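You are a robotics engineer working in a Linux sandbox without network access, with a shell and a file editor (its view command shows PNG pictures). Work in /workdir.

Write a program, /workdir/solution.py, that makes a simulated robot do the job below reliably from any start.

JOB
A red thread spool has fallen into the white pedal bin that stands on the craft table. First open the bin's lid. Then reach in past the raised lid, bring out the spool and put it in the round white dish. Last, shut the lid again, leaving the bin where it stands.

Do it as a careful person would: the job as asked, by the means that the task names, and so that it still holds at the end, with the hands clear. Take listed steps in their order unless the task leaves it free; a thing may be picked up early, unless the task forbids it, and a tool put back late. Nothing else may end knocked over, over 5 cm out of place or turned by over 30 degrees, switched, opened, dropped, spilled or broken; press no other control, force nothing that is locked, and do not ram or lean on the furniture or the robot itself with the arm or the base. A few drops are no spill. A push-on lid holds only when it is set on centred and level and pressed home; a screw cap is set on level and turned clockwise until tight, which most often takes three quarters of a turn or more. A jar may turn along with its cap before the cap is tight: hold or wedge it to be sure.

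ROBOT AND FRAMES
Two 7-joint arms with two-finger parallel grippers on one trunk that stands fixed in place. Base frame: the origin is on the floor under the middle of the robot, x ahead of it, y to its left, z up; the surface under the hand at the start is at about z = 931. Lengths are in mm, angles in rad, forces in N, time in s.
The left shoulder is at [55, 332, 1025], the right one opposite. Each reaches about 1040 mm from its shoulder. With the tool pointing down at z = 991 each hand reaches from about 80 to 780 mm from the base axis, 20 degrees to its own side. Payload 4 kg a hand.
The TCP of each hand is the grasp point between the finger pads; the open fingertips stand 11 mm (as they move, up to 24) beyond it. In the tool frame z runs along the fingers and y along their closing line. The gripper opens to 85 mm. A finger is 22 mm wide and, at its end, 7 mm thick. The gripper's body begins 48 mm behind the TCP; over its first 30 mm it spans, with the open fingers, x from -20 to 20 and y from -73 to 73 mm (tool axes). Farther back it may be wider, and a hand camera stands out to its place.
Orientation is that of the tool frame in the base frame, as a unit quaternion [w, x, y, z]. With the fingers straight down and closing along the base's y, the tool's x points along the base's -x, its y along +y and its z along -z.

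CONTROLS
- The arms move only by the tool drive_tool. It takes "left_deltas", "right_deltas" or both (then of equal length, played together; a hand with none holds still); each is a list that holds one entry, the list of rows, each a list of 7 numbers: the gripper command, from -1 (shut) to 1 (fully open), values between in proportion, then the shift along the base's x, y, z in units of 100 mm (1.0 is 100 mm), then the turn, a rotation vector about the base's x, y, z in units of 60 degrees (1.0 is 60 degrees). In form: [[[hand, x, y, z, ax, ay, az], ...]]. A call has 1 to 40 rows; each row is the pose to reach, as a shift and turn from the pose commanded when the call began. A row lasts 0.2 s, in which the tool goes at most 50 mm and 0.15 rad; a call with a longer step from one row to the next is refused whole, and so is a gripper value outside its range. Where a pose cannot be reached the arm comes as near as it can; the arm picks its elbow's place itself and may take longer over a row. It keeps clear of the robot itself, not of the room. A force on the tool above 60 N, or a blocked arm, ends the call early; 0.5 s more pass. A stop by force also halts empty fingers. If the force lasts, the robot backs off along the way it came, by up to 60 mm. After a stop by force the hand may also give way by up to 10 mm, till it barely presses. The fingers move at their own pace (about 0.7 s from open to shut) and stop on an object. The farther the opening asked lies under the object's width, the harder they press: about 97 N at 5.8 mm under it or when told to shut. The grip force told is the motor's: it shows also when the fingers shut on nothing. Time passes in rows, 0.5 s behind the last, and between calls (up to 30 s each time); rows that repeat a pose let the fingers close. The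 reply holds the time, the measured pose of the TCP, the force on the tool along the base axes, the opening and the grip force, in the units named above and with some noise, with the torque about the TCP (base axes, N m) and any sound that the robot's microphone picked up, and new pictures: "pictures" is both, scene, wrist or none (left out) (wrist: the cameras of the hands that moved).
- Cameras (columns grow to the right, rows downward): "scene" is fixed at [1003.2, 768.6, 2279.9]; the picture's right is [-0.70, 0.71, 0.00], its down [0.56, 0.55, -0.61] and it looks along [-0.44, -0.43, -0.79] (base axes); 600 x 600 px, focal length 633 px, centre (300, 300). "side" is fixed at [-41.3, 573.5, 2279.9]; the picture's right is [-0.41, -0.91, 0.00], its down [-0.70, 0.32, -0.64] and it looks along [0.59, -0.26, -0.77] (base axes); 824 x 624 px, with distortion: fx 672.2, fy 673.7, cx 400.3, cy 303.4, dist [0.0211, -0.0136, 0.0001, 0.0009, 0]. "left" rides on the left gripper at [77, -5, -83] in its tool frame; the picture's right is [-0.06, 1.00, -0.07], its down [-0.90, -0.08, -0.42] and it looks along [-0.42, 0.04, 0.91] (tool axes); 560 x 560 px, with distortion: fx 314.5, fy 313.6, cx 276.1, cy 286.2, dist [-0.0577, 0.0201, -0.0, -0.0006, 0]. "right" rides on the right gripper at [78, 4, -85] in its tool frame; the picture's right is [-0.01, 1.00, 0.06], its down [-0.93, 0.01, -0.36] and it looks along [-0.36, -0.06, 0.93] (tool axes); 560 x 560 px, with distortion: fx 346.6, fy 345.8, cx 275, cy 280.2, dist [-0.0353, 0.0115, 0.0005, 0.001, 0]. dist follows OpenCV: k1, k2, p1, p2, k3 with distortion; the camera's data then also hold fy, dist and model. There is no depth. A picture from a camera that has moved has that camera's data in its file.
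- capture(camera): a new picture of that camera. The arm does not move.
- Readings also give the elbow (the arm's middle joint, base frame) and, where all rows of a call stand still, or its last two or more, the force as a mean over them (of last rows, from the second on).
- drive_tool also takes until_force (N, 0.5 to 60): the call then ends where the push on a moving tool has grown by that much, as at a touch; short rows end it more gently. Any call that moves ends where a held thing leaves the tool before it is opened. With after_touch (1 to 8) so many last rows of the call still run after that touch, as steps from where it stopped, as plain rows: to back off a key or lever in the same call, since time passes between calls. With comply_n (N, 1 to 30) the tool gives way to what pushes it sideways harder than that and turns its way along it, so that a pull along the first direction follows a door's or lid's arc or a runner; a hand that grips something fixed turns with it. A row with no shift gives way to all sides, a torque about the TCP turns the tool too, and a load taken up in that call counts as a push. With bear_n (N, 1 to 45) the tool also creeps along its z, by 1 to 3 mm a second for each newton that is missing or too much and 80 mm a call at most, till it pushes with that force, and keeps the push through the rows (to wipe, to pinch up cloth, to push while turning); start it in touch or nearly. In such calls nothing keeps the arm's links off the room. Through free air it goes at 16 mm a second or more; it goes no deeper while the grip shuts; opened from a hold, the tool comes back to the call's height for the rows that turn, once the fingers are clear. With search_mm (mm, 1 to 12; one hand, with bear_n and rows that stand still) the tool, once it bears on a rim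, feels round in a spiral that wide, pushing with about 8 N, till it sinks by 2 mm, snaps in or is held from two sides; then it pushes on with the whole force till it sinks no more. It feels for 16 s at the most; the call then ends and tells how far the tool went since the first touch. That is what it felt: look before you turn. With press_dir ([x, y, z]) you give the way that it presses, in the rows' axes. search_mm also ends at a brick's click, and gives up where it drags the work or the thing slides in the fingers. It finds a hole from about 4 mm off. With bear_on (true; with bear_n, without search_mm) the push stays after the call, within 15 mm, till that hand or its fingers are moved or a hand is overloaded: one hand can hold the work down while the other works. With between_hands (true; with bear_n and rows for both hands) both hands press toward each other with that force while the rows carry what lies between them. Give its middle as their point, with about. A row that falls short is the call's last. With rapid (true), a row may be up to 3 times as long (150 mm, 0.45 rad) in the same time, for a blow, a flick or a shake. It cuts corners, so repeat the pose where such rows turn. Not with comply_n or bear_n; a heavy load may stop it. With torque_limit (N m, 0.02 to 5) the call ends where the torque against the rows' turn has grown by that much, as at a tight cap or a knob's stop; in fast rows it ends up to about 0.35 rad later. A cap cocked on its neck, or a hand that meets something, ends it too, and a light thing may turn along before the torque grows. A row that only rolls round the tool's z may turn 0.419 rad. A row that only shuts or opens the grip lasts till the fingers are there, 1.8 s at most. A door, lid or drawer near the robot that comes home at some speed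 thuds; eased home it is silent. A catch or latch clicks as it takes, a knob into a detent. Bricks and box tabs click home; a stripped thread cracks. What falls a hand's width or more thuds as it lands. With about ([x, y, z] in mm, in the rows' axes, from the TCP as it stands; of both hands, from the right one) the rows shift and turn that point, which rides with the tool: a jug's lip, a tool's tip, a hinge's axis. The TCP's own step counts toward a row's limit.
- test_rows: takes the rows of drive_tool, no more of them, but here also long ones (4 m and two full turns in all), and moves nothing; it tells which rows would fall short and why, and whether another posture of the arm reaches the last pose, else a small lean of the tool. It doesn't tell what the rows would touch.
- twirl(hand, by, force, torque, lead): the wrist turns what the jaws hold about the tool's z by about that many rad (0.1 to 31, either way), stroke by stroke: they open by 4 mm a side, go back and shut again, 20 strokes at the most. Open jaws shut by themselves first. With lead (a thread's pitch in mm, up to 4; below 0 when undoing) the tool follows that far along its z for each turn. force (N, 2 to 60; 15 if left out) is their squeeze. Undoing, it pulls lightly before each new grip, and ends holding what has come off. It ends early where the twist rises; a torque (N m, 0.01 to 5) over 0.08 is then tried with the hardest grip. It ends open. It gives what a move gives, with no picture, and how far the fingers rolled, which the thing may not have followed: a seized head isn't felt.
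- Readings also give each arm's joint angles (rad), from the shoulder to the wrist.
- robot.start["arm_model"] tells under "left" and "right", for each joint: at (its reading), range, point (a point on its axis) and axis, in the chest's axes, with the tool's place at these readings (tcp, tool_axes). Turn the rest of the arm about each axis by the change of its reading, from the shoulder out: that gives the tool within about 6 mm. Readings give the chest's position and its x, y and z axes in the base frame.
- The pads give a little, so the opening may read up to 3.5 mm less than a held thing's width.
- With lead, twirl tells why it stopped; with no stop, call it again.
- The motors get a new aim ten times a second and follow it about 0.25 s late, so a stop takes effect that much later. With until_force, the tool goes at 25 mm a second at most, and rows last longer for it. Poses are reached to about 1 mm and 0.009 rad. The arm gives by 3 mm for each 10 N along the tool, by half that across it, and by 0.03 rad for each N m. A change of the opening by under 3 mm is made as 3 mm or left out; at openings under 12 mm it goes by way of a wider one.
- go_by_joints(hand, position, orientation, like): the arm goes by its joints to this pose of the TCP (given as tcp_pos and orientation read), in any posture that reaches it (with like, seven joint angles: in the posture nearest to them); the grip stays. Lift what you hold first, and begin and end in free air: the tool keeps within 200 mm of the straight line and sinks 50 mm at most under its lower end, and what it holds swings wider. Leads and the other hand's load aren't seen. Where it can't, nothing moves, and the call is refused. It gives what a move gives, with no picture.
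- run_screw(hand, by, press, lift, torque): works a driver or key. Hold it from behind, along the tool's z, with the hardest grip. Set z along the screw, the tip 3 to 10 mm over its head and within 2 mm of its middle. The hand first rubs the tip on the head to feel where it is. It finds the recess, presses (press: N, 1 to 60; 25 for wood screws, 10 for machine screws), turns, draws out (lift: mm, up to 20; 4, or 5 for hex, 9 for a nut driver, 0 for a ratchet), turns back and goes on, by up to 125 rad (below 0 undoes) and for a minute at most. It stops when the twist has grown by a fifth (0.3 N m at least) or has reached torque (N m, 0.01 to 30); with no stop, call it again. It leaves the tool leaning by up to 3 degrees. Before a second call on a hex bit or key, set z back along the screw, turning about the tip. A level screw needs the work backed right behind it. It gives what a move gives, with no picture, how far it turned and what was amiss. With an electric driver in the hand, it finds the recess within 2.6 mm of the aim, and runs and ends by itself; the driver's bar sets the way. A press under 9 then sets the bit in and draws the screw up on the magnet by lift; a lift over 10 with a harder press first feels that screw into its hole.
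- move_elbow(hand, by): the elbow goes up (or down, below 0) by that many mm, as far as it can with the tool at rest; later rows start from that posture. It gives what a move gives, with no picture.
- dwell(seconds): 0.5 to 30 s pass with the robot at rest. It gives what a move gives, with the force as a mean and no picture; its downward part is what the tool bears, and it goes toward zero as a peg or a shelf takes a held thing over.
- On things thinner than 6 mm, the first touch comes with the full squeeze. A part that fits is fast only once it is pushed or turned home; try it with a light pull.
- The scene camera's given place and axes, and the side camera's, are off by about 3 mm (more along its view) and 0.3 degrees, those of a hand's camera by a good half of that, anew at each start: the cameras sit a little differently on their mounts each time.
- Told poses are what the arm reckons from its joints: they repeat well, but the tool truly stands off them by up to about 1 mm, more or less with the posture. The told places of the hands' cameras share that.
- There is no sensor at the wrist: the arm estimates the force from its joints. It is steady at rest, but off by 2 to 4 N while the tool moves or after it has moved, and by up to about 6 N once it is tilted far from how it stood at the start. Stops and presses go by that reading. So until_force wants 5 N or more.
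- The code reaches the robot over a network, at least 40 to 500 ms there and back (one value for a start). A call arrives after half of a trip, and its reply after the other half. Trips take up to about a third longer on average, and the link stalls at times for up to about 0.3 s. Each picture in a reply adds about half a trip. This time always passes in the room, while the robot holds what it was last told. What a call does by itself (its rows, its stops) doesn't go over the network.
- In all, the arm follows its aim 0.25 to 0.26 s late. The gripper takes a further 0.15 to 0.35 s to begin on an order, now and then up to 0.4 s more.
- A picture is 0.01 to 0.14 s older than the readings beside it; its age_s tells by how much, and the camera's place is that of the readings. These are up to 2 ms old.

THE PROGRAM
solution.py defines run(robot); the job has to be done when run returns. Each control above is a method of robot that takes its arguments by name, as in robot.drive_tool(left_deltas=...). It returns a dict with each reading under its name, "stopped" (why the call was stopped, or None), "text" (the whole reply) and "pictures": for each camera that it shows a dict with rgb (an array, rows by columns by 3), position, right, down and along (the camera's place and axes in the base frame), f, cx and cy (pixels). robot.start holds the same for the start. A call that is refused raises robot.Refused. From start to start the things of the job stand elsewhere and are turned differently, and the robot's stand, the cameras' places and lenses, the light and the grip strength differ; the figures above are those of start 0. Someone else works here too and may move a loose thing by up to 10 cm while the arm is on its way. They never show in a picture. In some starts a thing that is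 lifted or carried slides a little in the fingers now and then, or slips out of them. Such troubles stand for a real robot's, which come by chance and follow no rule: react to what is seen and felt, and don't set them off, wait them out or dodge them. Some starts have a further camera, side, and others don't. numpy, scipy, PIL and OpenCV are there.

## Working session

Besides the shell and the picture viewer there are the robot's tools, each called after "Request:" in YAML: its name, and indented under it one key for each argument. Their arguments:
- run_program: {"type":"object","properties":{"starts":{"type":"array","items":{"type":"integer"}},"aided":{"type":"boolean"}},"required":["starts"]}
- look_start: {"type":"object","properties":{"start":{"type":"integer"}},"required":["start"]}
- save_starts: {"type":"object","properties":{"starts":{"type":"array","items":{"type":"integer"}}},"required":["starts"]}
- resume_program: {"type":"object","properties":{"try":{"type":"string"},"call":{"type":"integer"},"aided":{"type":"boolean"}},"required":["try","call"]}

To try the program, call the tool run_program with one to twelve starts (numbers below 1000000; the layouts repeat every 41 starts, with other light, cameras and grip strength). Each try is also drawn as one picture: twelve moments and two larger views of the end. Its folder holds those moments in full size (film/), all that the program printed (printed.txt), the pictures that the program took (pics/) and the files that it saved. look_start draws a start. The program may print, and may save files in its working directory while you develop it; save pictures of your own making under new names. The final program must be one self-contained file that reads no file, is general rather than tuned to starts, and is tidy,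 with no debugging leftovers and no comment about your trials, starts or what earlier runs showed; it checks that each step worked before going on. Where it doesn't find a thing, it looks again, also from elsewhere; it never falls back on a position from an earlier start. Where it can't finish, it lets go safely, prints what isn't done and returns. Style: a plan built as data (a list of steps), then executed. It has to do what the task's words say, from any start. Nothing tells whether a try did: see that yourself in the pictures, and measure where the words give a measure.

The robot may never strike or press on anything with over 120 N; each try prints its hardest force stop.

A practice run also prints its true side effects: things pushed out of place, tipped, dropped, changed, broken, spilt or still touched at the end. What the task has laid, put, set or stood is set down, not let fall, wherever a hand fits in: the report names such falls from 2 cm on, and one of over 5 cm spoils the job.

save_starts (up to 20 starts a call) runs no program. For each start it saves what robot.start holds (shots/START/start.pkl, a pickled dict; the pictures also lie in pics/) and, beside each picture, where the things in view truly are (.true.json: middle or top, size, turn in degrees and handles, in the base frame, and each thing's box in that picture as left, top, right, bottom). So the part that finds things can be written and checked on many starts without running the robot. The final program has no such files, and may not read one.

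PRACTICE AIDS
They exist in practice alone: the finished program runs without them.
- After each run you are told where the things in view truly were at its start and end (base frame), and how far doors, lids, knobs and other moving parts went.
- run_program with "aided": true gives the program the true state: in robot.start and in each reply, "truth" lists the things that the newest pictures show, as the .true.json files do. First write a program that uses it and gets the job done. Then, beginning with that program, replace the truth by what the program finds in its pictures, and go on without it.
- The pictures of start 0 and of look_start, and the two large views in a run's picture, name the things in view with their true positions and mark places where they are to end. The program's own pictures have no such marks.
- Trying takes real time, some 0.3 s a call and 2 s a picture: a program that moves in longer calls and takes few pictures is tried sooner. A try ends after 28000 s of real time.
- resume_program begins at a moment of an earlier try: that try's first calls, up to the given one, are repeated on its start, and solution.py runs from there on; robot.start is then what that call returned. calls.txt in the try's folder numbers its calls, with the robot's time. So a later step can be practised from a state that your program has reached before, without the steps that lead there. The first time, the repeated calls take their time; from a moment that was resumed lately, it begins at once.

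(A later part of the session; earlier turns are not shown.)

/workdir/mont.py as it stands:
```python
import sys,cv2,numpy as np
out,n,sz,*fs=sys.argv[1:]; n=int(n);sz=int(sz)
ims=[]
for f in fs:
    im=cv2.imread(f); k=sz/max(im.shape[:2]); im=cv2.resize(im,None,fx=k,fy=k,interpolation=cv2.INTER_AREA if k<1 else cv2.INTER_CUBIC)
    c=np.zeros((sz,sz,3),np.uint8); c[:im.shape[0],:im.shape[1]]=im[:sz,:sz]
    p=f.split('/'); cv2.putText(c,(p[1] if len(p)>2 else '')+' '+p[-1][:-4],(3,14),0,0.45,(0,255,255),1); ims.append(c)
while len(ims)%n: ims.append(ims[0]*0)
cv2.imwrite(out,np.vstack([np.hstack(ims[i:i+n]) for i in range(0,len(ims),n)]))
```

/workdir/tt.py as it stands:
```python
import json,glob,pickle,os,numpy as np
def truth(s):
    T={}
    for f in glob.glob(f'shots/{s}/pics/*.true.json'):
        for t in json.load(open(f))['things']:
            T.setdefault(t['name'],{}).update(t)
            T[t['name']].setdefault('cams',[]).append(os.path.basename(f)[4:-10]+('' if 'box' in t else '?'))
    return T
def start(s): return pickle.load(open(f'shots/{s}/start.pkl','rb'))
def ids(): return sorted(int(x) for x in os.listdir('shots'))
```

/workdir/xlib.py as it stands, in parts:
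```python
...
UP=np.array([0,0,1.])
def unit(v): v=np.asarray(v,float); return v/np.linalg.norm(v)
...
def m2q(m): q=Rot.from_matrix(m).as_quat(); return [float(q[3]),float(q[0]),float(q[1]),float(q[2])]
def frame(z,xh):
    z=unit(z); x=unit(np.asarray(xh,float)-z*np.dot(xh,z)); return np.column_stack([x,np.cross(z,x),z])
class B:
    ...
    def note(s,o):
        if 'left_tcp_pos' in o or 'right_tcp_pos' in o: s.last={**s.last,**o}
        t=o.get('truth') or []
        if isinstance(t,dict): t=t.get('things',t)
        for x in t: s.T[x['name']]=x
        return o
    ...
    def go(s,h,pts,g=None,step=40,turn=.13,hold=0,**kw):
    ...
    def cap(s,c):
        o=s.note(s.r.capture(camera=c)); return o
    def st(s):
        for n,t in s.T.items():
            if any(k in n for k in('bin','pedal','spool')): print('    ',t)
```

View /workdir/pics/a.png

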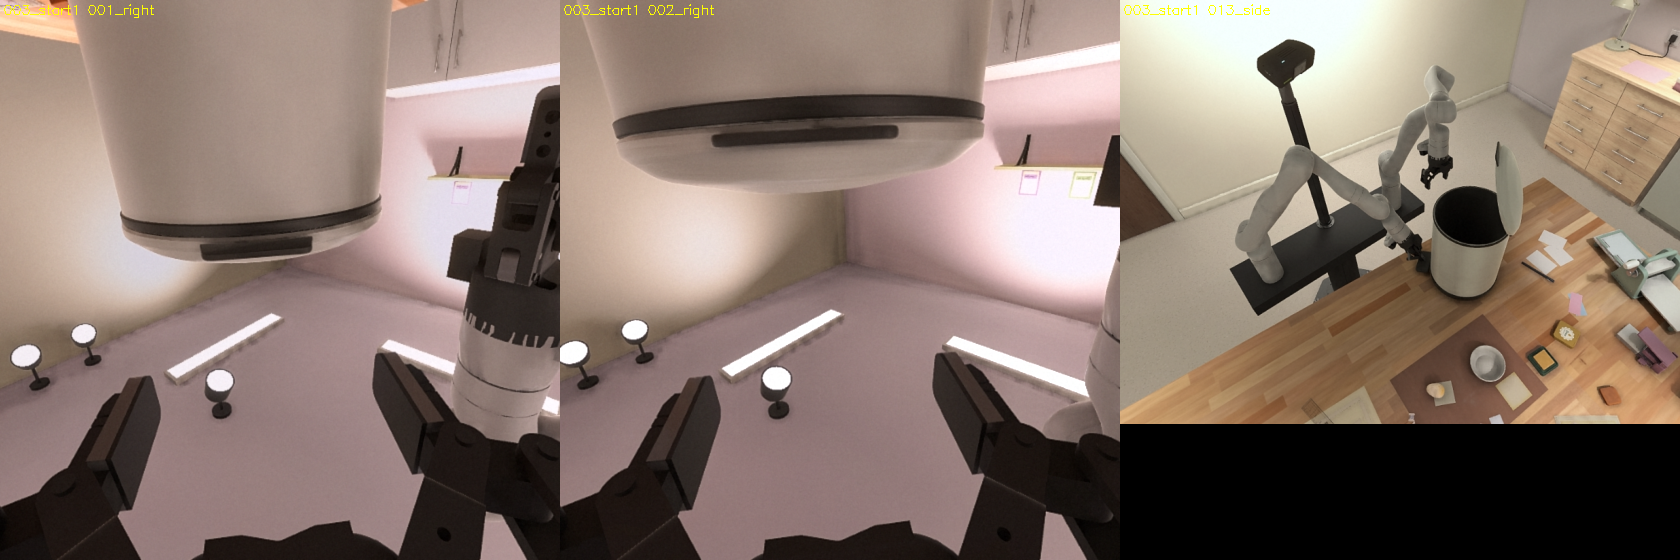

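```bash
cd /workdir; cat xlib.py > solution.py; cat >> solution.py <<'E'
def run(robot):
    b=B(robot); b.st()
    L=b.T['pedal bin lid']
    c=np.array(b.T['pedal bin']['centre']); th=np.array(L['handles'][0]); pv=np.array(L['pivot']); top=b.T['pedal bin']['foot_top_z'][1]
    f=unit([*(th-pv)[:2],0]); ax=np.cross(f,UP)
    rot=lambda a:Rot.from_rotvec(ax*np.radians(a)).as_matrix()
    b.go('left',[([250,560,1200],None)])
    h='right'
    R=frame(-f,ax)
    R2=frame(-f,-ax)
    tip=lambda a: pv+rot(a)@(th+f*2-UP*3-pv)-UP*7+f*24
    o=b.go(h,[(tip(0)+f*80-UP*10,frame(-f,-UP)),(None,R)],g=-1,pictures='wrist')
    o=b.go(h,[(tip(0)-UP*10,R)],pictures='wrist')
    for a0,a1 in((0,30),(30,60),(60,75),(75,80),(80,85),(85,90),(90,93)):
        o=b.go(h,[(tip(a),R) for a in np.linspace(a0,a1,6)],pictures='scene'); print(b.T['pedal bin lid']['now'],b.T['pedal']['now'],[l for l in o['text'].split('\n') if 'sound' in l or 'hear' in l])
    o=b.go(h,[(tip(93)+f*200,R)],pictures='both'); b.st()
    o=b.go(h,[([400,-300,1300],R)],pictures='both'); b.st()
    h='left'
    u=unit([c[0]-55,c[1]-332,0])
    R=frame(u*.3-UP,u)
    R=frame(-UP,-u)
    o=b.go(h,[([250,560,top+80],None),(np.array([*c[:2],top+60])-u*60,R)],pictures='both'); b.st()
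    o=b.go(h,[(np.array([*c[:2],top-30])-u*0,R)],pictures='both'); b.st()
    b.cap('side')
    print(b.T.keys())
E
```

```text
(no output)
```

Request:
run_program:
  starts: [1]
  aided: true

```text
start 1: the program ran to its end; ended at 34 s after 15 calls; force stops 0; side effects: clear mat was pushed out of place; bin was pushed out of place; embossed panel was pushed out of place; bin is still touched; bin lid is still touched; picture: runs/004_start1/film.png
truly, at the start (base frame, mm): pedal bin lid middle [624.0, 270.0, 1217.0], turned to -0.0 degrees (shut 0.0, open 94.0); white sorting dish middle [945.0, 64.0, 866.0], turned -95.0 degrees; pedal middle [493.0, 173.0, 886.0], turned to 0.0 degrees (shut 0.0, open 6.0); pedal bin middle [625.0, 271.0, 1023.0], turned -53.0 degrees
truly, at the end (base frame, mm): pedal bin lid middle [805.0, 275.0, 1329.0], turned to 59.1 degrees (shut 0.0, open 94.0); white sorting dish middle [995.0, 48.0, 866.0], turned -102.0 degrees; pedal bin middle [757.0, 213.0, 1023.0], turned -37.0 degrees; pedal middle [657.0, 82.0, 881.0], turned to 1.2 degrees (shut 0.0, open 6.0); black fine-liner pen middle [818.0, 498.0, 852.0], turned -80.0 degrees
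truly, parts that move: pedal bin lid turns from 0 (shut) to 94 (open) degrees: -0 at the start, -0 to 78.9 on the way, 59.1 at the end; pedal turns from 0 (shut) to 6 (open) degrees: 0 at the start, 0 to 1.2 on the way, 1.2 at the end
[493.0, 173.0, 886.0], 'handles': [[491.0, 171.0, 892.0]], 'moves': 'turns', 'axis': [0.6, -0.8, 0.0], 'pivot': [709.0, 333.0, 883.0], 'now': 0.0, 'shut_open': [0.0, 6.0]}
     {'name': 'pedal bin', 'centre': [626.0, 271.0, 1023.0], 'size': [275.0, 275.0, 352.0], 'yaw': -53.0, 'tilt': 0, 'foot_top_z': [847.0, 1199.0]}
right t 28.8 err [0.8 0.1 1. ] 0.005 F [-2.6, 3.3, 2.2] w 0.0 q [1.567, 0.295, 2.852, 2.269, 1.644, -1.937, 0.445] None
     {'name': 'pedal bin lid', 'centre': [726.0, 346.0, 1341.0], 'handles': [[693.0, 322.0, 1486.0]], 'moves': 'turns', 'axis': [-0.6, 0.8, 0.0], 'pivot': [736.0, 354.0, 1203.0], 'now': 78.9, 'shut_open': [0.0, 94.0]}
     {'name': 'pedal', 'centre': [493.0, 173.0, 886.0], 'handles': [[491.0, 171.0, 892.0]], 'moves': 'turns', 'axis': [0.6, -0.8, 0.0], 'pivot': [709.0, 333.0, 883.0], 'now': 0.0, 'shut_open': [0.0, 6.0]}
     {'name': 'pedal bin', 'centre': [626.0, 271.0, 1023.0], 'size': [275.0, 275.0, 352.0], 'yaw': -53.0, 'tilt': 0, 'foot_top_z': [847.0, 1199.0]}
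left t 30.4 err [-309.5  272.9  -60.9] 0.117 F [1.3, 0.6, -1.3] w 85.2 q [1.218, -0.674, 0.949, 1.431, 0.614, 2.051, 3.06] None
     {'name': 'pedal bin lid', 'centre': [726.0, 346.0, 1341.0], 'handles': [[693.0, 322.0, 1486.0]], 'moves': 'turns', 'axis': [-0.6, 0.8, 0.0], 'pivot': [736.0, 354.0, 1203.0], 'now': 78.9, 'shut_open': [0.0, 94.0]}
     {'name': 'pedal', 'centre': [493.0, 173.0, 886.0], 'handles': [[491.0, 171.0, 892.0]], 'moves': 'turns', 'axis': [0.6, -0.8, 0.0], 'pivot': [709.0, 333.0, 883.0], 'now': 0.0, 'shut_open': [0.0, 6.0]}
     {'name': 'pedal bin', 'centre': [626.0, 271.0, 1023.0], 'size': [275.0, 275.0, 352.0], 'yaw': -53.0, 'tilt': 0, 'foot_top_z': [847.0, 1199.0]}
left t 33.9 err [-4.8 -1.8  2. ] 0.008 F [-6.7, 1.2, 2.6] w 85.5 q [3.065, -0.777, 2.375, 0.38, 0.581, 2.059, 3.032] None
     {'name': 'pedal bin lid', 'centre': [815.0, 288.0, 1335.0], 'handles': [[771.0, 231.0, 1467.0]], 'moves': 'turns', 'axis': [-0.8, 0.61, 0.0], 'pivot': [840.0, 322.0, 1203.0], 'now': 66.2, 'shut_open': [0.0, 94.0]}
     {'name': 'pedal', 'centre': [657.0, 82.0, 881.0], 'handles': [[655.0, 79.0, 886.0]], 'moves': 'turns', 'axis': [0.8, -0.61, 0.0], 'pivot': [820.0, 296.0, 883.0], 'now': 1.2, 'shut_open': [0.0, 6.0]}
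     {'name': 'pedal bin', 'centre': [757.0, 213.0, 1023.0], 'size': [275.0, 275.0, 352.0], 'yaw': -37.0, 'tilt': 0, 'foot_top_z': [847.0, 1199.0]}
dict_keys(['pedal bin lid', 'white sorting dish', 'pedal', 'pedal bin', 'black fine-liner pen'])
```

```bash
cd /workdir; R=runs/004_start1; grep -v "'pedal bin',\|'pedal'," $R/printed.txt | sed "s/'moves.*'now'/now/" | cut -c1-250; ls $R/pics/*.png | xargs -n1 basename | tr '\n' ' '
```

```text
     {'name': 'pedal bin lid', 'centre': [624.0, 270.0, 1217.0], 'handles': [[505.0, 181.0, 1205.0]], now: -0.0, 'shut_open': [0.0, 94.0]}
left t 2.8 err [  5.5 -10.   -4. ] 0.003 F [-0.7, 0.5, -0.5] w 85.2 q [1.222, -0.675, 0.953, 1.436, 0.613, 2.051, 3.063] None
right t 9.1 err [ 0.1  0.1 -0.4] 0.003 F [-2.0, 2.3, 1.8] w 0.0 q [1.477, 0.229, 0.37, 2.272, 2.553, 0.958, -1.299] None
right t 10.3 err [ 0.2  0.5 -0.5] 0.006 F [-2.1, 1.7, 2.2] w 0.0 q [1.372, 0.375, 0.414, 2.066, 2.679, 0.85, -1.405] None
right t 12.1 err [-0.5 -0.4  0.9] 0.008 F [-3.3, 0.0, 1.2] w 0.0 q [1.461, 0.232, 0.564, 1.667, 2.311, 0.365, -0.908] None
29.0 0.0 []
right t 14.1 err [-0.2  0.1 -0.5] 0.005 F [-3.8, 2.9, 3.5] w 0.0 q [1.515, 0.634, 1.304, 1.028, 1.974, -0.328, -1.07] None
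58.9 0.0 []
right t 15.9 err [ 0.6 -0.3 -0.7] 0.006 F [-2.0, 1.4, 1.7] w 0.0 q [1.178, 0.826, 1.419, 0.478, 2.014, -0.583, -1.506] None
74.1 0.0 []
right t 17.7 err [-3.2 -2.6 -0.5] 0.008 F [-2.1, 1.6, 1.6] w 0.0 q [0.927, 0.887, 1.485, 0.037, 2.049, -0.712, -1.854] None
78.3 0.0 []
right t 18.5 err [-23.  -17.1  -3.5] 0.010 F [-2.0, 1.9, 1.7] w 0.0 q [0.925, 0.887, 1.485, 0.033, 2.047, -0.709, -1.855] None
78.4 0.0 []
right t 19.7 err [-41.7 -32.5  -6.5] 0.008 F [-2.2, 1.8, 1.6] w 0.0 q [0.922, 0.888, 1.485, 0.03, 2.046, -0.709, -1.857] None
78.5 0.0 []
right t 20.9 err [-52.4 -40.   -6.7] 0.013 F [-1.7, 1.3, 2.2] w 0.0 q [0.92, 0.894, 1.489, 0.028, 2.047, -0.698, -1.857] None
78.9 0.0 []
right t 23.1 err [-1.1 -0.3  0. ] 0.004 F [-2.5, 1.7, 2.5] w 0.0 q [1.632, 0.581, 1.449, 1.042, 2.056, -0.408, -1.143] None
     {'name': 'pedal bin lid', 'centre': [726.0, 346.0, 1341.0], 'handles': [[693.0, 322.0, 1486.0]], now: 78.9, 'shut_open': [0.0, 94.0]}
right t 28.8 err [0.8 0.1 1. ] 0.005 F [-2.6, 3.3, 2.2] w 0.0 q [1.567, 0.295, 2.852, 2.269, 1.644, -1.937, 0.445] None
     {'name': 'pedal bin lid', 'centre': [726.0, 346.0, 1341.0], 'handles': [[693.0, 322.0, 1486.0]], now: 78.9, 'shut_open': [0.0, 94.0]}
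left t 30.4 err [-309.5  272.9  -60.9] 0.117 F [1.3, 0.6, -1.3] w 85.2 q [1.218, -0.674, 0.949, 1.431, 0.614, 2.051, 3.06] None
     {'name': 'pedal bin lid', 'centre': [726.0, 346.0, 1341.0], 'handles': [[693.0, 322.0, 1486.0]], now: 78.9, 'shut_open': [0.0, 94.0]}
left t 33.9 err [-4.8 -1.8  2. ] 0.008 F [-6.7, 1.2, 2.6] w 85.5 q [3.065, -0.777, 2.375, 0.38, 0.581, 2.059, 3.032] None
     {'name': 'pedal bin lid', 'centre': [815.0, 288.0, 1335.0], 'handles': [[771.0, 231.0, 1467.0]], now: 66.2, 'shut_open': [0.0, 94.0]}
000_left.png 000_right.png 000_scene.png 000_side.png 002_right.png 004_right.png 005_scene.png 006_scene.png 007_scene.png 008_scene.png 009_scene.png 010_scene.png 011_scene.png 012_right.png 012_scene.png 013_right.png 013_scene.png 014_left.png 014_scene.png 015_left.png 015_scene.png 016_side.png 
```

View /workdir/runs/004_start1/film.png

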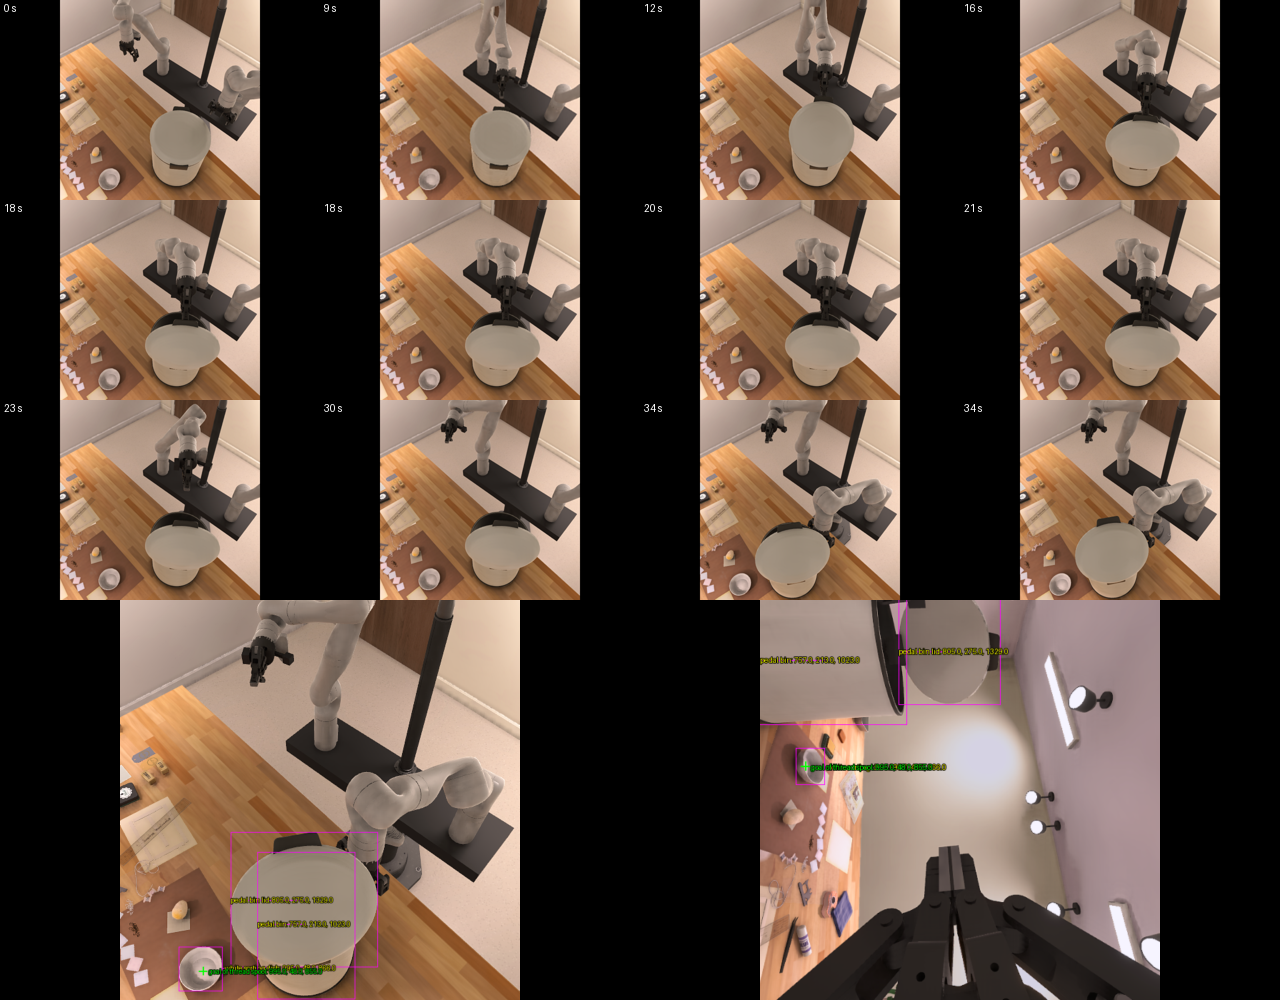

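```bash
cd /workdir; cat runs/004_start1/calls.txt; cat xlib.py > solution.py; cat >> solution.py <<'E'
def run(robot):
    b=B(robot); b.cap('scene'); b.st()
    L=b.T['pedal bin lid']
    c=np.array(b.T['pedal bin']['centre']); pv=np.array(L['pivot']); top=b.T['pedal bin']['foot_top_z'][1]
    f=unit([*(c-pv)[:2],0]); C=np.array([*c[:2],top])
    h='right'
    R=frame(-f,UP)
    o=b.go(h,[(C+f*100+UP*200,R)],g=1,pictures='wrist'); b.st()
    R=frame(-f-UP*.6,UP)
    o=b.go(h,[(C+f*60+UP*100,R)],g=1,pictures='wrist'); b.st()
    R=frame(-f-UP*1,UP)
    o=b.go(h,[(C+f*20+UP*30,R)],g=1,pictures='wrist'); b.st()
    print(b.T)
E
```

```text
1 2.8 s drive_tool
2 9.1 s drive_tool
3 10.3 s drive_tool
4 12.1 s drive_tool
5 14.1 s drive_tool
6 15.9 s drive_tool
7 17.7 s drive_tool
8 18.5 s drive_tool
9 19.7 s drive_tool
10 20.9 s drive_tool
11 23.1 s drive_tool
12 28.8 s drive_tool
13 30.4 s drive_tool
14 33.9 s drive_tool
15 34.0 s capture
```

Request:
resume_program:
  try: "004_start1"
  call: 11
  aided: true

```text
start 1: the program crashed; ended at 23 s after 1 calls; force stops 0; side effects: none; picture: runs/005_start1/film.png
truly, at the start (base frame, mm): pedal bin lid middle [624.0, 270.0, 1217.0], turned to -0.0 degrees (shut 0.0, open 94.0); white sorting dish middle [945.0, 64.0, 866.0], turned -95.0 degrees; pedal middle [493.0, 173.0, 886.0], turned to 0.0 degrees (shut 0.0, open 6.0); pedal bin middle [625.0, 271.0, 1023.0], turned -53.0 degrees
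truly, at the end (base frame, mm): pedal bin lid middle [726.0, 346.0, 1341.0], turned to 78.9 degrees (shut 0.0, open 94.0); white sorting dish middle [945.0, 64.0, 866.0], turned -95.0 degrees
truly, parts that move: pedal bin lid turns from 0 (shut) to 94 (open) degrees: -0 at the start, -0 to 78.9 on the way, 78.9 at the end; pedal turns from 0 (shut) to 6 (open) degrees: 0 at the start, 0 to 0 on the way, 0 at the end
     {'name': 'pedal bin lid', 'centre': [726.0, 346.0, 1341.0], 'handles': [[693.0, 322.0, 1486.0]], 'moves': 'turns', 'axis': [-0.6, 0.8, 0.0], 'pivot': [736.0, 354.0, 1203.0], 'now': 78.9, 'shut_open': [0.0, 94.0]}
Traceback (most recent call last):
  File "solution.py", line 48, in run
    c=np.array(b.T['pedal bin']['centre']); pv=np.array(L['pivot']); top=b.T['pedal bin']['foot_top_z'][1]
               ~~~^^^^^^^^^^^^^
KeyError: 'pedal bin'
```

```bash
cd /workdir; sed -i "s/b=B(robot); b.cap('scene'); b.st()/b=B(robot); b.cap('side'); b.cap('right'); b.st()/" solution.py
```

```text
(no output)
```

Request:
resume_program:
  try: "004_start1"
  call: 11
  aided: true

```text
start 1: the program crashed; ended at 23 s after 2 calls; force stops 0; side effects: none; picture: runs/006_start1/film.png
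truly, at the start (base frame, mm): pedal bin lid middle [624.0, 270.0, 1217.0], turned to -0.0 degrees (shut 0.0, open 94.0); white sorting dish middle [945.0, 64.0, 866.0], turned -95.0 degrees; pedal middle [493.0, 173.0, 886.0], turned to 0.0 degrees (shut 0.0, open 6.0); pedal bin middle [625.0, 271.0, 1023.0], turned -53.0 degrees
truly, at the end (base frame, mm): pedal bin lid middle [726.0, 346.0, 1341.0], turned to 78.9 degrees (shut 0.0, open 94.0); white sorting dish middle [945.0, 64.0, 866.0], turned -95.0 degrees
truly, parts that move: pedal bin lid turns from 0 (shut) to 94 (open) degrees: -0 at the start, -0 to 78.9 on the way, 78.9 at the end; pedal turns from 0 (shut) to 6 (open) degrees: 0 at the start, 0 to 0 on the way, 0 at the end
     {'name': 'pedal bin lid', 'centre': [726.0, 346.0, 1341.0], 'handles': [[693.0, 322.0, 1486.0]], 'moves': 'turns', 'axis': [-0.6, 0.8, 0.0], 'pivot': [736.0, 354.0, 1203.0], 'now': 78.9, 'shut_open': [0.0, 94.0]}
Traceback (most recent call last):
  File "solution.py", line 48, in run
    c=np.array(b.T['pedal bin']['centre']); pv=np.array(L['pivot']); top=b.T['pedal bin']['foot_top_z'][1]
               ~~~^^^^^^^^^^^^^
KeyError: 'pedal bin'
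```

```bash
cd /workdir; sed -i "s/c=np.array(b.T\['pedal bin'\]\['centre'\])/c=np.array([625,271,0.])/; s/top=b.T\['pedal bin'\]\['foot_top_z'\]\[1\]/top=1199./" solution.py; tail -15 solution.py | head -5
```

```text
        for n,t in s.T.items():
            if any(k in n for k in('bin','pedal','spool')): print('    ',t)
def run(robot):
    b=B(robot); b.cap('side'); b.cap('right'); b.st()
    L=b.T['pedal bin lid']
```

Request:
resume_program:
  try: "004_start1"
  call: 11
  aided: true

```text
start 1: the program ran to its end; ended at 31 s after 5 calls; force stops 0; side effects: none; picture: runs/007_start1/film.png
truly, at the start (base frame, mm): pedal bin lid middle [624.0, 270.0, 1217.0], turned to -0.0 degrees (shut 0.0, open 94.0); white sorting dish middle [945.0, 64.0, 866.0], turned -95.0 degrees; pedal middle [493.0, 173.0, 886.0], turned to 0.0 degrees (shut 0.0, open 6.0); pedal bin middle [625.0, 271.0, 1023.0], turned -53.0 degrees
truly, at the end (base frame, mm): pedal bin lid middle [726.0, 346.0, 1341.0], turned to 78.9 degrees (shut 0.0, open 94.0); thread spool middle [626.0, 272.0, 893.0], turned -113.0 degrees; white sorting dish middle [945.0, 64.0, 866.0], turned -95.0 degrees; pedal bin middle [626.0, 272.0, 1023.0], turned -53.0 degrees; pedal middle [494.0, 173.0, 881.0], turned to 1.1 degrees (shut 0.0, open 6.0)
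truly, parts that move: pedal bin lid turns from 0 (shut) to 94 (open) degrees: -0 at the start, -0 to 78.9 on the way, 78.9 at the end; pedal turns from 0 (shut) to 6 (open) degrees: 0 at the start, 0 to 1.1 on the way, 1.1 at the end
2.899] None
     {'name': 'pedal bin lid', 'centre': [726.0, 346.0, 1341.0], 'handles': [[693.0, 322.0, 1486.0]], 'moves': 'turns', 'axis': [-0.6, 0.8, 0.0], 'pivot': [736.0, 354.0, 1203.0], 'now': 78.9, 'shut_open': [0.0, 94.0]}
     {'name': 'thread spool', 'centre': [626.0, 272.0, 893.0], 'size': [29.0, 29.0, 44.0], 'yaw': -113.0, 'tilt': 0, 'foot_top_z': [871.0, 915.0]}
     {'name': 'pedal bin', 'centre': [626.0, 272.0, 1023.0], 'size': [275.0, 275.0, 352.0], 'yaw': -53.0, 'tilt': 0, 'foot_top_z': [847.0, 1199.0]}
     {'name': 'pedal', 'centre': [494.0, 173.0, 881.0], 'handles': [[491.0, 171.0, 887.0]], 'moves': 'turns', 'axis': [0.6, -0.8, 0.0], 'pivot': [709.0, 334.0, 883.0], 'now': 1.1, 'shut_open': [0.0, 6.0]}
right t 30.9 err [-6.8 -4.7 14.6] 0.050 F [-1.4, 0.3, 1.1] w 85.2 q [1.19, 0.937, 1.775, 0.52, 1.684, -1.375, -3.058] None
     {'name': 'pedal bin lid', 'centre': [726.0, 346.0, 1341.0], 'handles': [[693.0, 322.0, 1486.0]], 'moves': 'turns', 'axis': [-0.6, 0.8, 0.0], 'pivot': [736.0, 354.0, 1203.0], 'now': 78.9, 'shut_open': [0.0, 94.0]}
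     {'name': 'thread spool', 'centre': [626.0, 272.0, 893.0], 'size': [29.0, 29.0, 44.0], 'yaw': -113.0, 'tilt': 0, 'foot_top_z': [871.0, 915.0]}
     {'name': 'pedal bin', 'centre': [626.0, 272.0, 1023.0], 'size': [275.0, 275.0, 352.0], 'yaw': -53.0, 'tilt': 0, 'foot_top_z': [847.0, 1199.0]}
     {'name': 'pedal', 'centre': [494.0, 173.0, 881.0], 'handles': [[491.0, 171.0, 887.0]], 'moves': 'turns', 'axis': [0.6, -0.8, 0.0], 'pivot': [709.0, 334.0, 883.0], 'now': 1.1, 'shut_open': [0.0, 6.0]}
{'pedal bin lid': {'name': 'pedal bin lid', 'centre': [726.0, 346.0, 1341.0], 'handles': [[693.0, 322.0, 1486.0]], 'moves': 'turns', 'axis': [-0.6, 0.8, 0.0], 'pivot': [736.0, 354.0, 1203.0], 'now': 78.9, 'shut_open': [0.0, 94.0]}, 'white sorting dish': {'name': 'white sorting dish', 'centre': [945.0, 64.0, 866.0], 'size': [115.0, 112.0, 36.0], 'yaw': -95.0, 'tilt': 0, 'foot_top_z': [848.0, 884.0]}, 'thread spool': {'name': 'thread spool', 'centre': [626.0, 272.0, 893.0], 'size': [29.0, 29.0, 44.0], 'yaw': -113.0, 'tilt': 0, 'foot_top_z': [871.0, 915.0]}, 'pedal bin': {'name': 'pedal bin', 'centre': [626.0, 272.0, 1023.0], 'size': [275.0, 275.0, 352.0], 'yaw': -53.0, 'tilt': 0, 'foot_top_z': [847.0, 1199.0]}, 'pedal': {'name': 'pedal', 'centre': [494.0, 173.0, 881.0], 'handles': [[491.0, 171.0, 887.0]], 'moves': 'turns', 'axis': [0.6, -0.8, 0.0], 'pivot': [709.0, 334.0, 883.0], 'now': 1.1, 'shut_open': [0.0, 6.0]}}
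```

```bash
cd /workdir; P=runs/007_start1/pics; ls $P/*.png; grep "^right" runs/007_start1/printed.txt; python3 mont.py pics/a.png 3 560 $(ls $P/*_right.png | tail -3)
```

```text
runs/007_start1/pics/016_right.png
runs/007_start1/pics/016_scene.png
runs/007_start1/pics/017_side.png
runs/007_start1/pics/018_right.png
runs/007_start1/pics/019_right.png
runs/007_start1/pics/020_right.png
runs/007_start1/pics/022_right.png
right t 26.5 err [ 0.4 -0.   0.3] 0.008 F [-1.8, 2.5, 2.9] w 85.2 q [1.806, 0.506, 1.382, 1.422, 1.285, -0.18, -1.789] None
right t 29.0 err [ 0.2  0.4 -0.8] 0.008 F [-1.7, 2.5, 1.3] w 85.2 q [1.457, 0.752, 1.52, 0.895, 2.061, -1.011, -2.899] None
right t 30.9 err [-6.8 -4.7 14.6] 0.050 F [-1.4, 0.3, 1.1] w 85.2 q [1.19, 0.937, 1.775, 0.52, 1.684, -1.375, -3.058] None
```

View /workdir/pics/a.png

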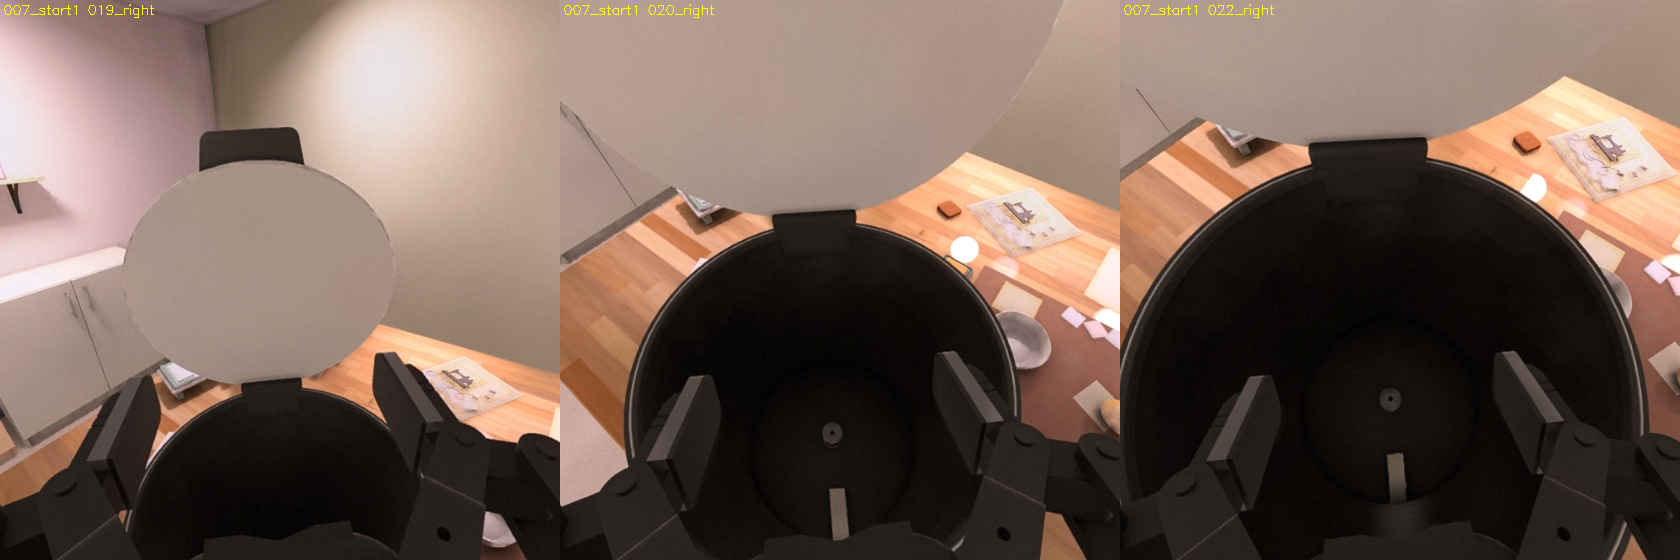

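```bash
cd /workdir; mkdir -p src
cat > src/a_kin.py <<'E'
import cv2
import numpy as np
from scipy import ndimage, optimize
from scipy.spatial.transform import Rotation

UP = np.array([0.0, 0.0, 1.0])
HANDS = ("left", "right")


class Failed(Exception):
    """A step could not be done."""


# ---------------------------------------------------------------- geometry

def unit(v):
    v = np.asarray(v, float)
    return v / np.linalg.norm(v, axis=-1, keepdims=True)


def level(angle):
    """The horizontal unit vector(s) at this azimuth."""
    return np.stack([np.cos(angle), np.sin(angle), np.zeros_like(angle, dtype=float)], -1)


def azimuth(v):
    return np.arctan2(v[..., 1], v[..., 0])


def wrap(angle):
    return (angle + np.pi) % (2 * np.pi) - np.pi


def turn(axis, angle):
    """Rotation matrices about one unit axis, for an angle or an array of them."""
    k = np.array([[0, -axis[2], axis[1]], [axis[2], 0, -axis[0]], [-axis[1], axis[0], 0]])
    a = np.asarray(angle, float)[..., None, None]
    return np.eye(3) + np.sin(a) * k + (1 - np.cos(a)) * (k @ k)


def turn_between(start, end):
    """The rotation vector, in base axes, that takes one orientation to another."""
    return Rotation.from_matrix(end @ start.T).as_rotvec()


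def tool_frame(along, camera_side):
    """Tool axes with the fingers pointing `along` and the hand camera toward `camera_side`."""
    z = unit(along)
    x = unit(camera_side - z * np.sum(camera_side * z, -1, keepdims=True))
    return np.stack(np.broadcast_arrays(x, np.cross(z, x), z), -1)


def apply(rot, v):
    return np.einsum("...ij,...j->...i", rot, v)


class Chain:
    """Kinematics of one arm, referred to its upright posture with all joints at zero."""

    def __init__(self, model, chest):
        self.limits = np.array(model["range"])
        self.axes = unit(model["axis"])
        self.points = np.array(model["point"]) + chest
        self.tcp = np.array(model["tcp"]) + chest
        self.tool = Rotation.from_matrix(np.array(model["tool_axes"]).T).as_matrix()
        rot, shift = self.links(-np.array(model["at"]))
        self.axes, self.points = apply(rot, self.axes), apply(rot, self.points) + shift
        self.tcp, self.tool = rot[6] @ self.tcp + shift[6], rot[6] @ self.tool
        self.shoulder = np.append(self.points[0, :2], self.points[1, 2])

    def links(self, q):
        """Rotation and shift of each of the seven links at joint angles q (..., 7)."""
        rot, shift, out = np.eye(3), np.zeros(3), []
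        for i in range(7):
            step = turn(self.axes[i], q[..., i])
            shift = shift + apply(rot, self.points[i] - step @ self.points[i])
            rot = rot @ step
            out.append((rot, shift))
        return np.stack([o[0] for o in out], -3), np.stack([o[1] for o in out], -2)

    def pose(self, q):
        rot, shift = self.links(q)
        return rot[..., 6, :, :] @ self.tcp + shift[..., 6, :], rot[..., 6, :, :] @ self.tool

    def solve(self, pos, rot, bend=1):
        """Joint angles with the elbow on top and the wrist bent to one side; NaN out of reach."""
        pos = np.asarray(pos, float)
        whole = rot @ self.tool.T
        wrist = pos + whole @ (self.points[5] - self.tcp) - self.shoulder
        upper = self.points[3, 2] - self.points[1, 2]
        fore = self.points[5, 2] - self.points[3, 2]
        aside = self.points[5, 1] - self.shoulder[1]
        with np.errstate(invalid="ignore"):
            out = np.sqrt(wrist[..., 0] ** 2 + wrist[..., 1] ** 2 - aside ** 2)
            elbow = np.arccos((out ** 2 + wrist[..., 2] ** 2 - upper ** 2 - fore ** 2) / (2 * upper * fore))
        swing = wrap(azimuth(wrist) - np.arctan2(aside, out))
        lean = np.arctan2(out, wrist[..., 2]) - np.arctan2(fore * np.sin(elbow), upper + fore * np.cos(elbow))
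        m = np.swapaxes(turn(UP, swing) @ turn((0, 1, 0), lean + elbow), -1, -2) @ whole
        q = np.stack([swing, lean, 0 * swing, elbow,
                      np.arctan2(bend * m[..., 1, 2], bend * m[..., 0, 2]),
                      bend * np.arccos(np.clip(m[..., 2, 2], -1, 1)),
                      np.arctan2(bend * m[..., 2, 1], -bend * m[..., 2, 0])], -1)
        return q * np.sign(self.axes[:, 1] + self.axes[:, 2])

    def slack(self, q):
        """How far the nearest joint is from its limit (rad); negative where q is no posture."""
        return np.nan_to_num(np.minimum(q - self.limits[:, 0], self.limits[:, 1] - q).min(-1), nan=-9.0)

    def jacobian(self, q):
        rot, shift = self.links(q)
        axes, points = apply(rot, self.axes), apply(rot, self.points) + shift
        return np.vstack([np.cross(axes, rot[6] @ self.tcp + shift[6] - points).T / 1000, axes.T])
E
cat > src/b_cam.py <<'E'


# ---------------------------------------------------------------- seeing

class View:
    """One picture with its camera's geometry."""

    def __init__(self, picture):
        self.rgb = np.asarray(picture["rgb"], np.float32)
        self.eye = np.array(picture["position"], float)
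        self.axes = np.array([picture["right"], picture["down"], picture["along"]], float)
        self.focal = np.array([picture["f"], picture.get("fy", picture["f"])], float)
        self.centre = np.array([picture["cx"], picture["cy"]], float)
        self.dist = np.array(picture.get("dist", np.zeros(5)), float)

    def project(self, points):
        """Pixels (column, row) of base-frame points; far outside for points that are not ahead."""
        p = (points - self.eye) @ self.axes.T
        depth = np.maximum(p[..., 2], 1e-3)
        x, y = p[..., 0] / depth, p[..., 1] / depth
        r2 = np.minimum(x * x + y * y, 4.0)
        k1, k2, p1, p2, k3 = self.dist
        gain = 1 + r2 * (k1 + r2 * (k2 + r2 * k3))
        uv = np.stack([x * gain + 2 * p1 * x * y + p2 * (r2 + 2 * x * x),
                       y * gain + p1 * (r2 + 2 * y * y) + 2 * p2 * x * y], -1)
        return np.where((r2 < 4.0)[..., None], uv * self.focal + self.centre, -1e4)

    def rays(self, pixels):
        matrix = np.array([[self.focal[0], 0, self.centre[0]], [0, self.focal[1], self.centre[1]], [0, 0, 1]])
        pixels = np.asarray(pixels, float)
        xy = cv2.undistortPoints(pixels.reshape(-1, 1, 2), matrix, self.dist).reshape(pixels.shape)
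        return unit(xy @ self.axes[:2] + self.axes[2])

    def on_level(self, pixels, z):
        """Where the pixels' rays meet the horizontal plane at height z."""
        rays = self.rays(pixels)
        return self.eye + rays * ((z - self.eye[2]) / rays[..., 2])[..., None]
E
cat > t1.py <<'E'
exec(open('src/a_kin.py').read())
from tt import *
S=start(1)
for h in HANDS:
    c=Chain(S['arm_model'][h],np.array(S['chest position']))
    print(np.round(c.axes,4),np.round(c.points,1),c.tcp,np.round(c.tool,3))
q=np.array([1.758, 0.094, 0.597, 2.262, 2.436, 0.874, 0.44]); print(c.pose(q),'[401.1, 103.6, 1224.4]')
p,R=c.pose(q)
for b in(1,-1):
    q=c.solve(p,R,b); print(q,c.pose(q)[0]-p,turn_between(c.pose(q)[1],R))
E
python3 t1.py
```

```text
[[ 0.e+00  0.e+00 -1.e+00]
 [-0.e+00  1.e+00  0.e+00]
 [ 1.e-04  0.e+00  1.e+00]
 [-1.e-04  1.e+00 -0.e+00]
 [-0.e+00 -0.e+00  1.e+00]
 [-2.e-04  1.e+00 -1.e-04]
 [-0.e+00  0.e+00  1.e+00]] [[  60.1  330.   896.5]
 [  60.1  335.4 1024.9]
 [  60.1  341.7 1235.2]
 [  60.2  335.4 1445.7]
 [  60.2  329.  1654.1]
 [  60.3  328.8 1760. ]
 [  60.3  328.6 1927.4]] [  60.20020918  328.64359071 2069.52864346] [[-1.  0.  0.]
 [-0. -1.  0.]
 [ 0.  0.  1.]]
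[[ 0.e+00  0.e+00  1.e+00]
 [ 0.e+00  1.e+00  0.e+00]
 [ 0.e+00 -0.e+00 -1.e+00]
 [-1.e-04  1.e+00 -0.e+00]
 [-0.e+00  1.e-04 -1.e+00]
 [-0.e+00  1.e+00  0.e+00]
 [ 0.e+00 -0.e+00 -1.e+00]] [[  60.1 -330.   896.5]
 [  60.1 -335.4 1024.9]
 [  60.1 -341.7 1235.2]
 [  60.1 -335.4 1445.6]
 [  60.1 -329.  1654. ]
 [  60.1 -328.8 1759.9]
 [  60.  -328.7 1927.3]] [  60.01273416 -328.74553184 2069.41462889] [[-1.  0. -0.]
 [-0. -1.  0.]
 [-0.  0.  1.]]
(array([ 400.85461677,  103.8868982 , 1224.41000594]), array([[ 8.38098873e-05, -5.98622984e-01,  8.01030909e-01],
       [-1.15905547e-03,  8.01030315e-01,  5.98622661e-01],
       [-9.99999325e-01, -9.78609758e-04, -6.26702986e-04]])) [401.1, 103.6, 1224.4]
[ 1.20904382  0.09517145 -0.          2.24667678  2.40066957  0.9206857
  0.50633926] [ 0.3021559  -0.17045471 -0.17474958] [ 1.93397180e-04  8.44172941e-05 -1.28687886e-04]
[ 1.20904382  0.09517145 -0.          2.24667678 -0.74092308 -0.9206857
 -2.6352534 ] [-0.04737596  0.33249107  0.33186345] [-1.02202956e-05  2.28255332e-04 -1.98491828e-04]
```

```bash
cd /workdir; cat xlib.py src/a_kin.py > solution.py; cat >> solution.py <<'E'
def run(robot):
    b=B(robot); S=robot.start
    C={h:Chain(S['arm_model'][h],np.array(S['chest position'])) for h in HANDS}
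    log=[]
    def gj(h,p,R):
        qs=[C[h].solve(p,R,s) for s in(1,-1)]
        q=max(qs,key=lambda q:C[h].slack(q)+(q[5]>0)*.5)
        try:
            o=b.note(robot.go_by_joints(hand=h,position=[float(x) for x in p],orientation=m2q(R),like=[float(x) for x in q]))
            print(h,o['time'],np.round(q,3),o[h+'_joint angles'],o['stopped']); return o
        except robot.Refused as e: print('refused',e,q)
    def snap():
        o=b.cap('right'); log.append((o['pictures']['right'],b.last['left_joint angles']))
    X,Y=np.eye(3)[:2]
    o=gj('left',[450,330,1150],tool_frame(-UP,X)); print(o['text'])
    gj('right',[400,0,1260],tool_frame(Y+UP*.4,UP)); snap()
    gj('right',[450,150,1180],tool_frame(Y+UP*.4,UP)); snap()
    gj('left',[450,330,1150],tool_frame(-UP,-Y)); snap()
    b.go('left',[(None,None)],g=-1); snap()
    b.go('left',[(None,None)],g=0); snap()
    gj('left',[450,330,1150],tool_frame(-UP,X))
    gj('right',[380,130,1420],tool_frame(Y+UP*.4,UP)); snap()
    gj('right',[400,-200,1300],tool_frame(Y+UP*.4,UP))
    gj('left',[350,100,1150],tool_frame(-UP,X-Y)); snap()
    gj('left',[350,100,1130],tool_frame(-UP,X-Y))
    gj('left',[350,100,1090],tool_frame(-UP,X-Y))
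    pickle.dump((S['arm_model'],S['chest position'],log),open('hand.pkl','wb'))
    for i in range(4): b.go('left',[([350+50*i+50,100+30*i,1090+40*i],None)])
    b.go('left',[(None,None)],hold=20)
    b.go('left',[([500,500,1150],None)])
    b.go('left',[([350,450,1000],None)])
    print(robot.move_elbow(hand='left',by=200)['text'])
    print(robot.test_rows(right_deltas=[[[1,1,0,0,0,0,0],[1,9,0,0,0,0,0]]]))
E
```

```text
(no output)
```

Request:
run_program:
  starts: [9]
  aided: true

```text
start 9: the program ran to its end; ended at 46 s after 28 calls; force stops 0; side effects: none; picture: runs/008_start9/film.png
truly, at the start (base frame, mm): pedal bin lid middle [666.0, -236.0, 1102.0], turned to -0.0 degrees (shut 0.0, open 94.0); white sorting dish middle [707.0, -560.0, 805.0], turned 104.0 degrees; pedal middle [529.0, -230.0, 822.0], turned to -0.0 degrees (shut 0.0, open 6.0); pedal bin middle [667.0, -236.0, 937.0], turned -93.0 degrees
truly, at the end (base frame, mm): pedal bin lid middle [666.0, -236.0, 1102.0], turned to -0.0 degrees (shut 0.0, open 94.0); white sorting dish middle [707.0, -560.0, 805.0], turned 104.0 degrees; pedal middle [529.0, -230.0, 822.0], turned to -0.0 degrees (shut 0.0, open 6.0); pedal bin middle [667.0, -236.0, 937.0], turned -93.0 degrees
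truly, parts that move: pedal bin lid turns from 0 (shut) to 94 (open) degrees: -0 at the start, -0 to -0 on the way, -0 at the end; pedal turns from 0 (shut) to 6 (open) degrees: -0 at the start, -0 to -0 on the way, -0 at the end
3] None
left t 33.9 err [ 0.3 -0.2 -0.2] 0.002 F [0.4, 1.8, -1.0] w 42.5 q [0.389, 0.401, 0.04, 0.953, -0.016, 1.785, 0.431] None
left t 35.1 err [ 0.3 -0.8 -0.5] 0.000 F [-0.3, 1.0, 0.2] w 42.9 q [0.295, 0.574, 0.058, 0.531, -0.033, 2.037, 0.524] None
left t 40.0 err [-0.2  0.   0. ] 0.000 F [-0.6, 1.1, 0.6] w 42.5 q [0.297, 0.572, 0.058, 0.532, -0.033, 2.035, 0.524] None
left t 42.7 err [-0.8  0.5  0.1] 0.003 F [1.6, 1.0, -0.1] w 42.5 q [-0.276, 0.387, 0.168, 1.042, -0.065, 1.716, 1.21] None
left t 44.7 err [ 0.4 -0.5 -0.2] 0.002 F [1.1, 0.0, 2.0] w 42.5 q [-0.258, 0.066, 0.143, 1.951, -0.009, 1.122, 1.192] None
time: 45.7
left_tcp_pos: [350.5, 449.8, 999.8]
left_orientation: [-0.002, 0.924, -0.383, 0.001]
left_ft_force: [1.0, 0.0, 1.7]
left_torque: [-0.1, 0.17, 0.03]
left_width: 42.5
left_grip_force: 0.0
left_joint angles: [-0.26, 0.066, 0.143, 1.95, -0.009, 1.124, 1.194]
left_elbow: [87.0, 343.1, 1444.8]
left hand out of reach, approached as far as the arm can: row 1
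right_tcp_pos: [373.6, -335.4, 1129.4]
right_orientation: [0.0, 0.0, 1.0, 0.0]
right_ft_force: [-0.4, -1.8, 0.0]
right_torque: [0.44, -0.03, -0.03]
right_width: 85.1
right_grip_force: 0.0
right_joint angles: [2.039, -0.733, 1.047, 1.618, 0.653, 1.874, 2.238]
right_elbow: [193.0, -573.9, 1341.0]
chest position: [0.0, -0.0, 1024.6]
chest axes: [[1.0, 0.0, 0.0], [0.0, 1.0, 0.0], [0.0, 0.0, 1.0]]
{'stopped': None, 'text': 'right hand would fall short: row 2 (row 2: joint 6, 7 at its end (1 is at the shoulder); short by 610.0 mm and 0.0 rad; no clear posture reaches the last pose from here)', 'right hand would fall short': 'row 2 (row 2: joint 6, 7 at its end (1 is at the shoulder); short by 610.0 mm and 0.0 rad; no clear posture reaches the last pose from here)', 'truth': [{'name': 'pedal bin lid', 'centre': [666.0, -236.0, 1102.0], 'handles': [[541.0, -230.0, 1091.0]], 'moves': 'turns', 'axis': [0.05, 1.0, 0.0], 'pivot': [782.0, -241.0, 1090.0], 'now': -0.0, 'shut_open': [0.0, 94.0]}, {'name': 'white sorting dish', 'centre': [707.0, -560.0, 805.0], 'size': [99.0, 97.0, 31.0], 'yaw': 104.0, 'tilt': 0, 'foot_top_z': [789.0, 820.0]}, {'name': 'pedal', 'centre': [529.0, -230.0, 822.0], 'handles': [[526.0, -230.0, 826.0]], 'moves': 'turns', 'axis': [-0.05, -1.0, 0.0], 'pivot': [754.0, -240.0, 819.0], 'now': -0.0, 'shut_open': [0.0, 6.0]}, {'name': 'pedal bin', 'centre': [667.0, -236.0, 937.0], 'size': [230.0, 230.0, 298.0], 'yaw': -93.0, 'tilt': 0, 'foot_top_z': [788.0, 1086.0]}], 'pictures': {}}
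```

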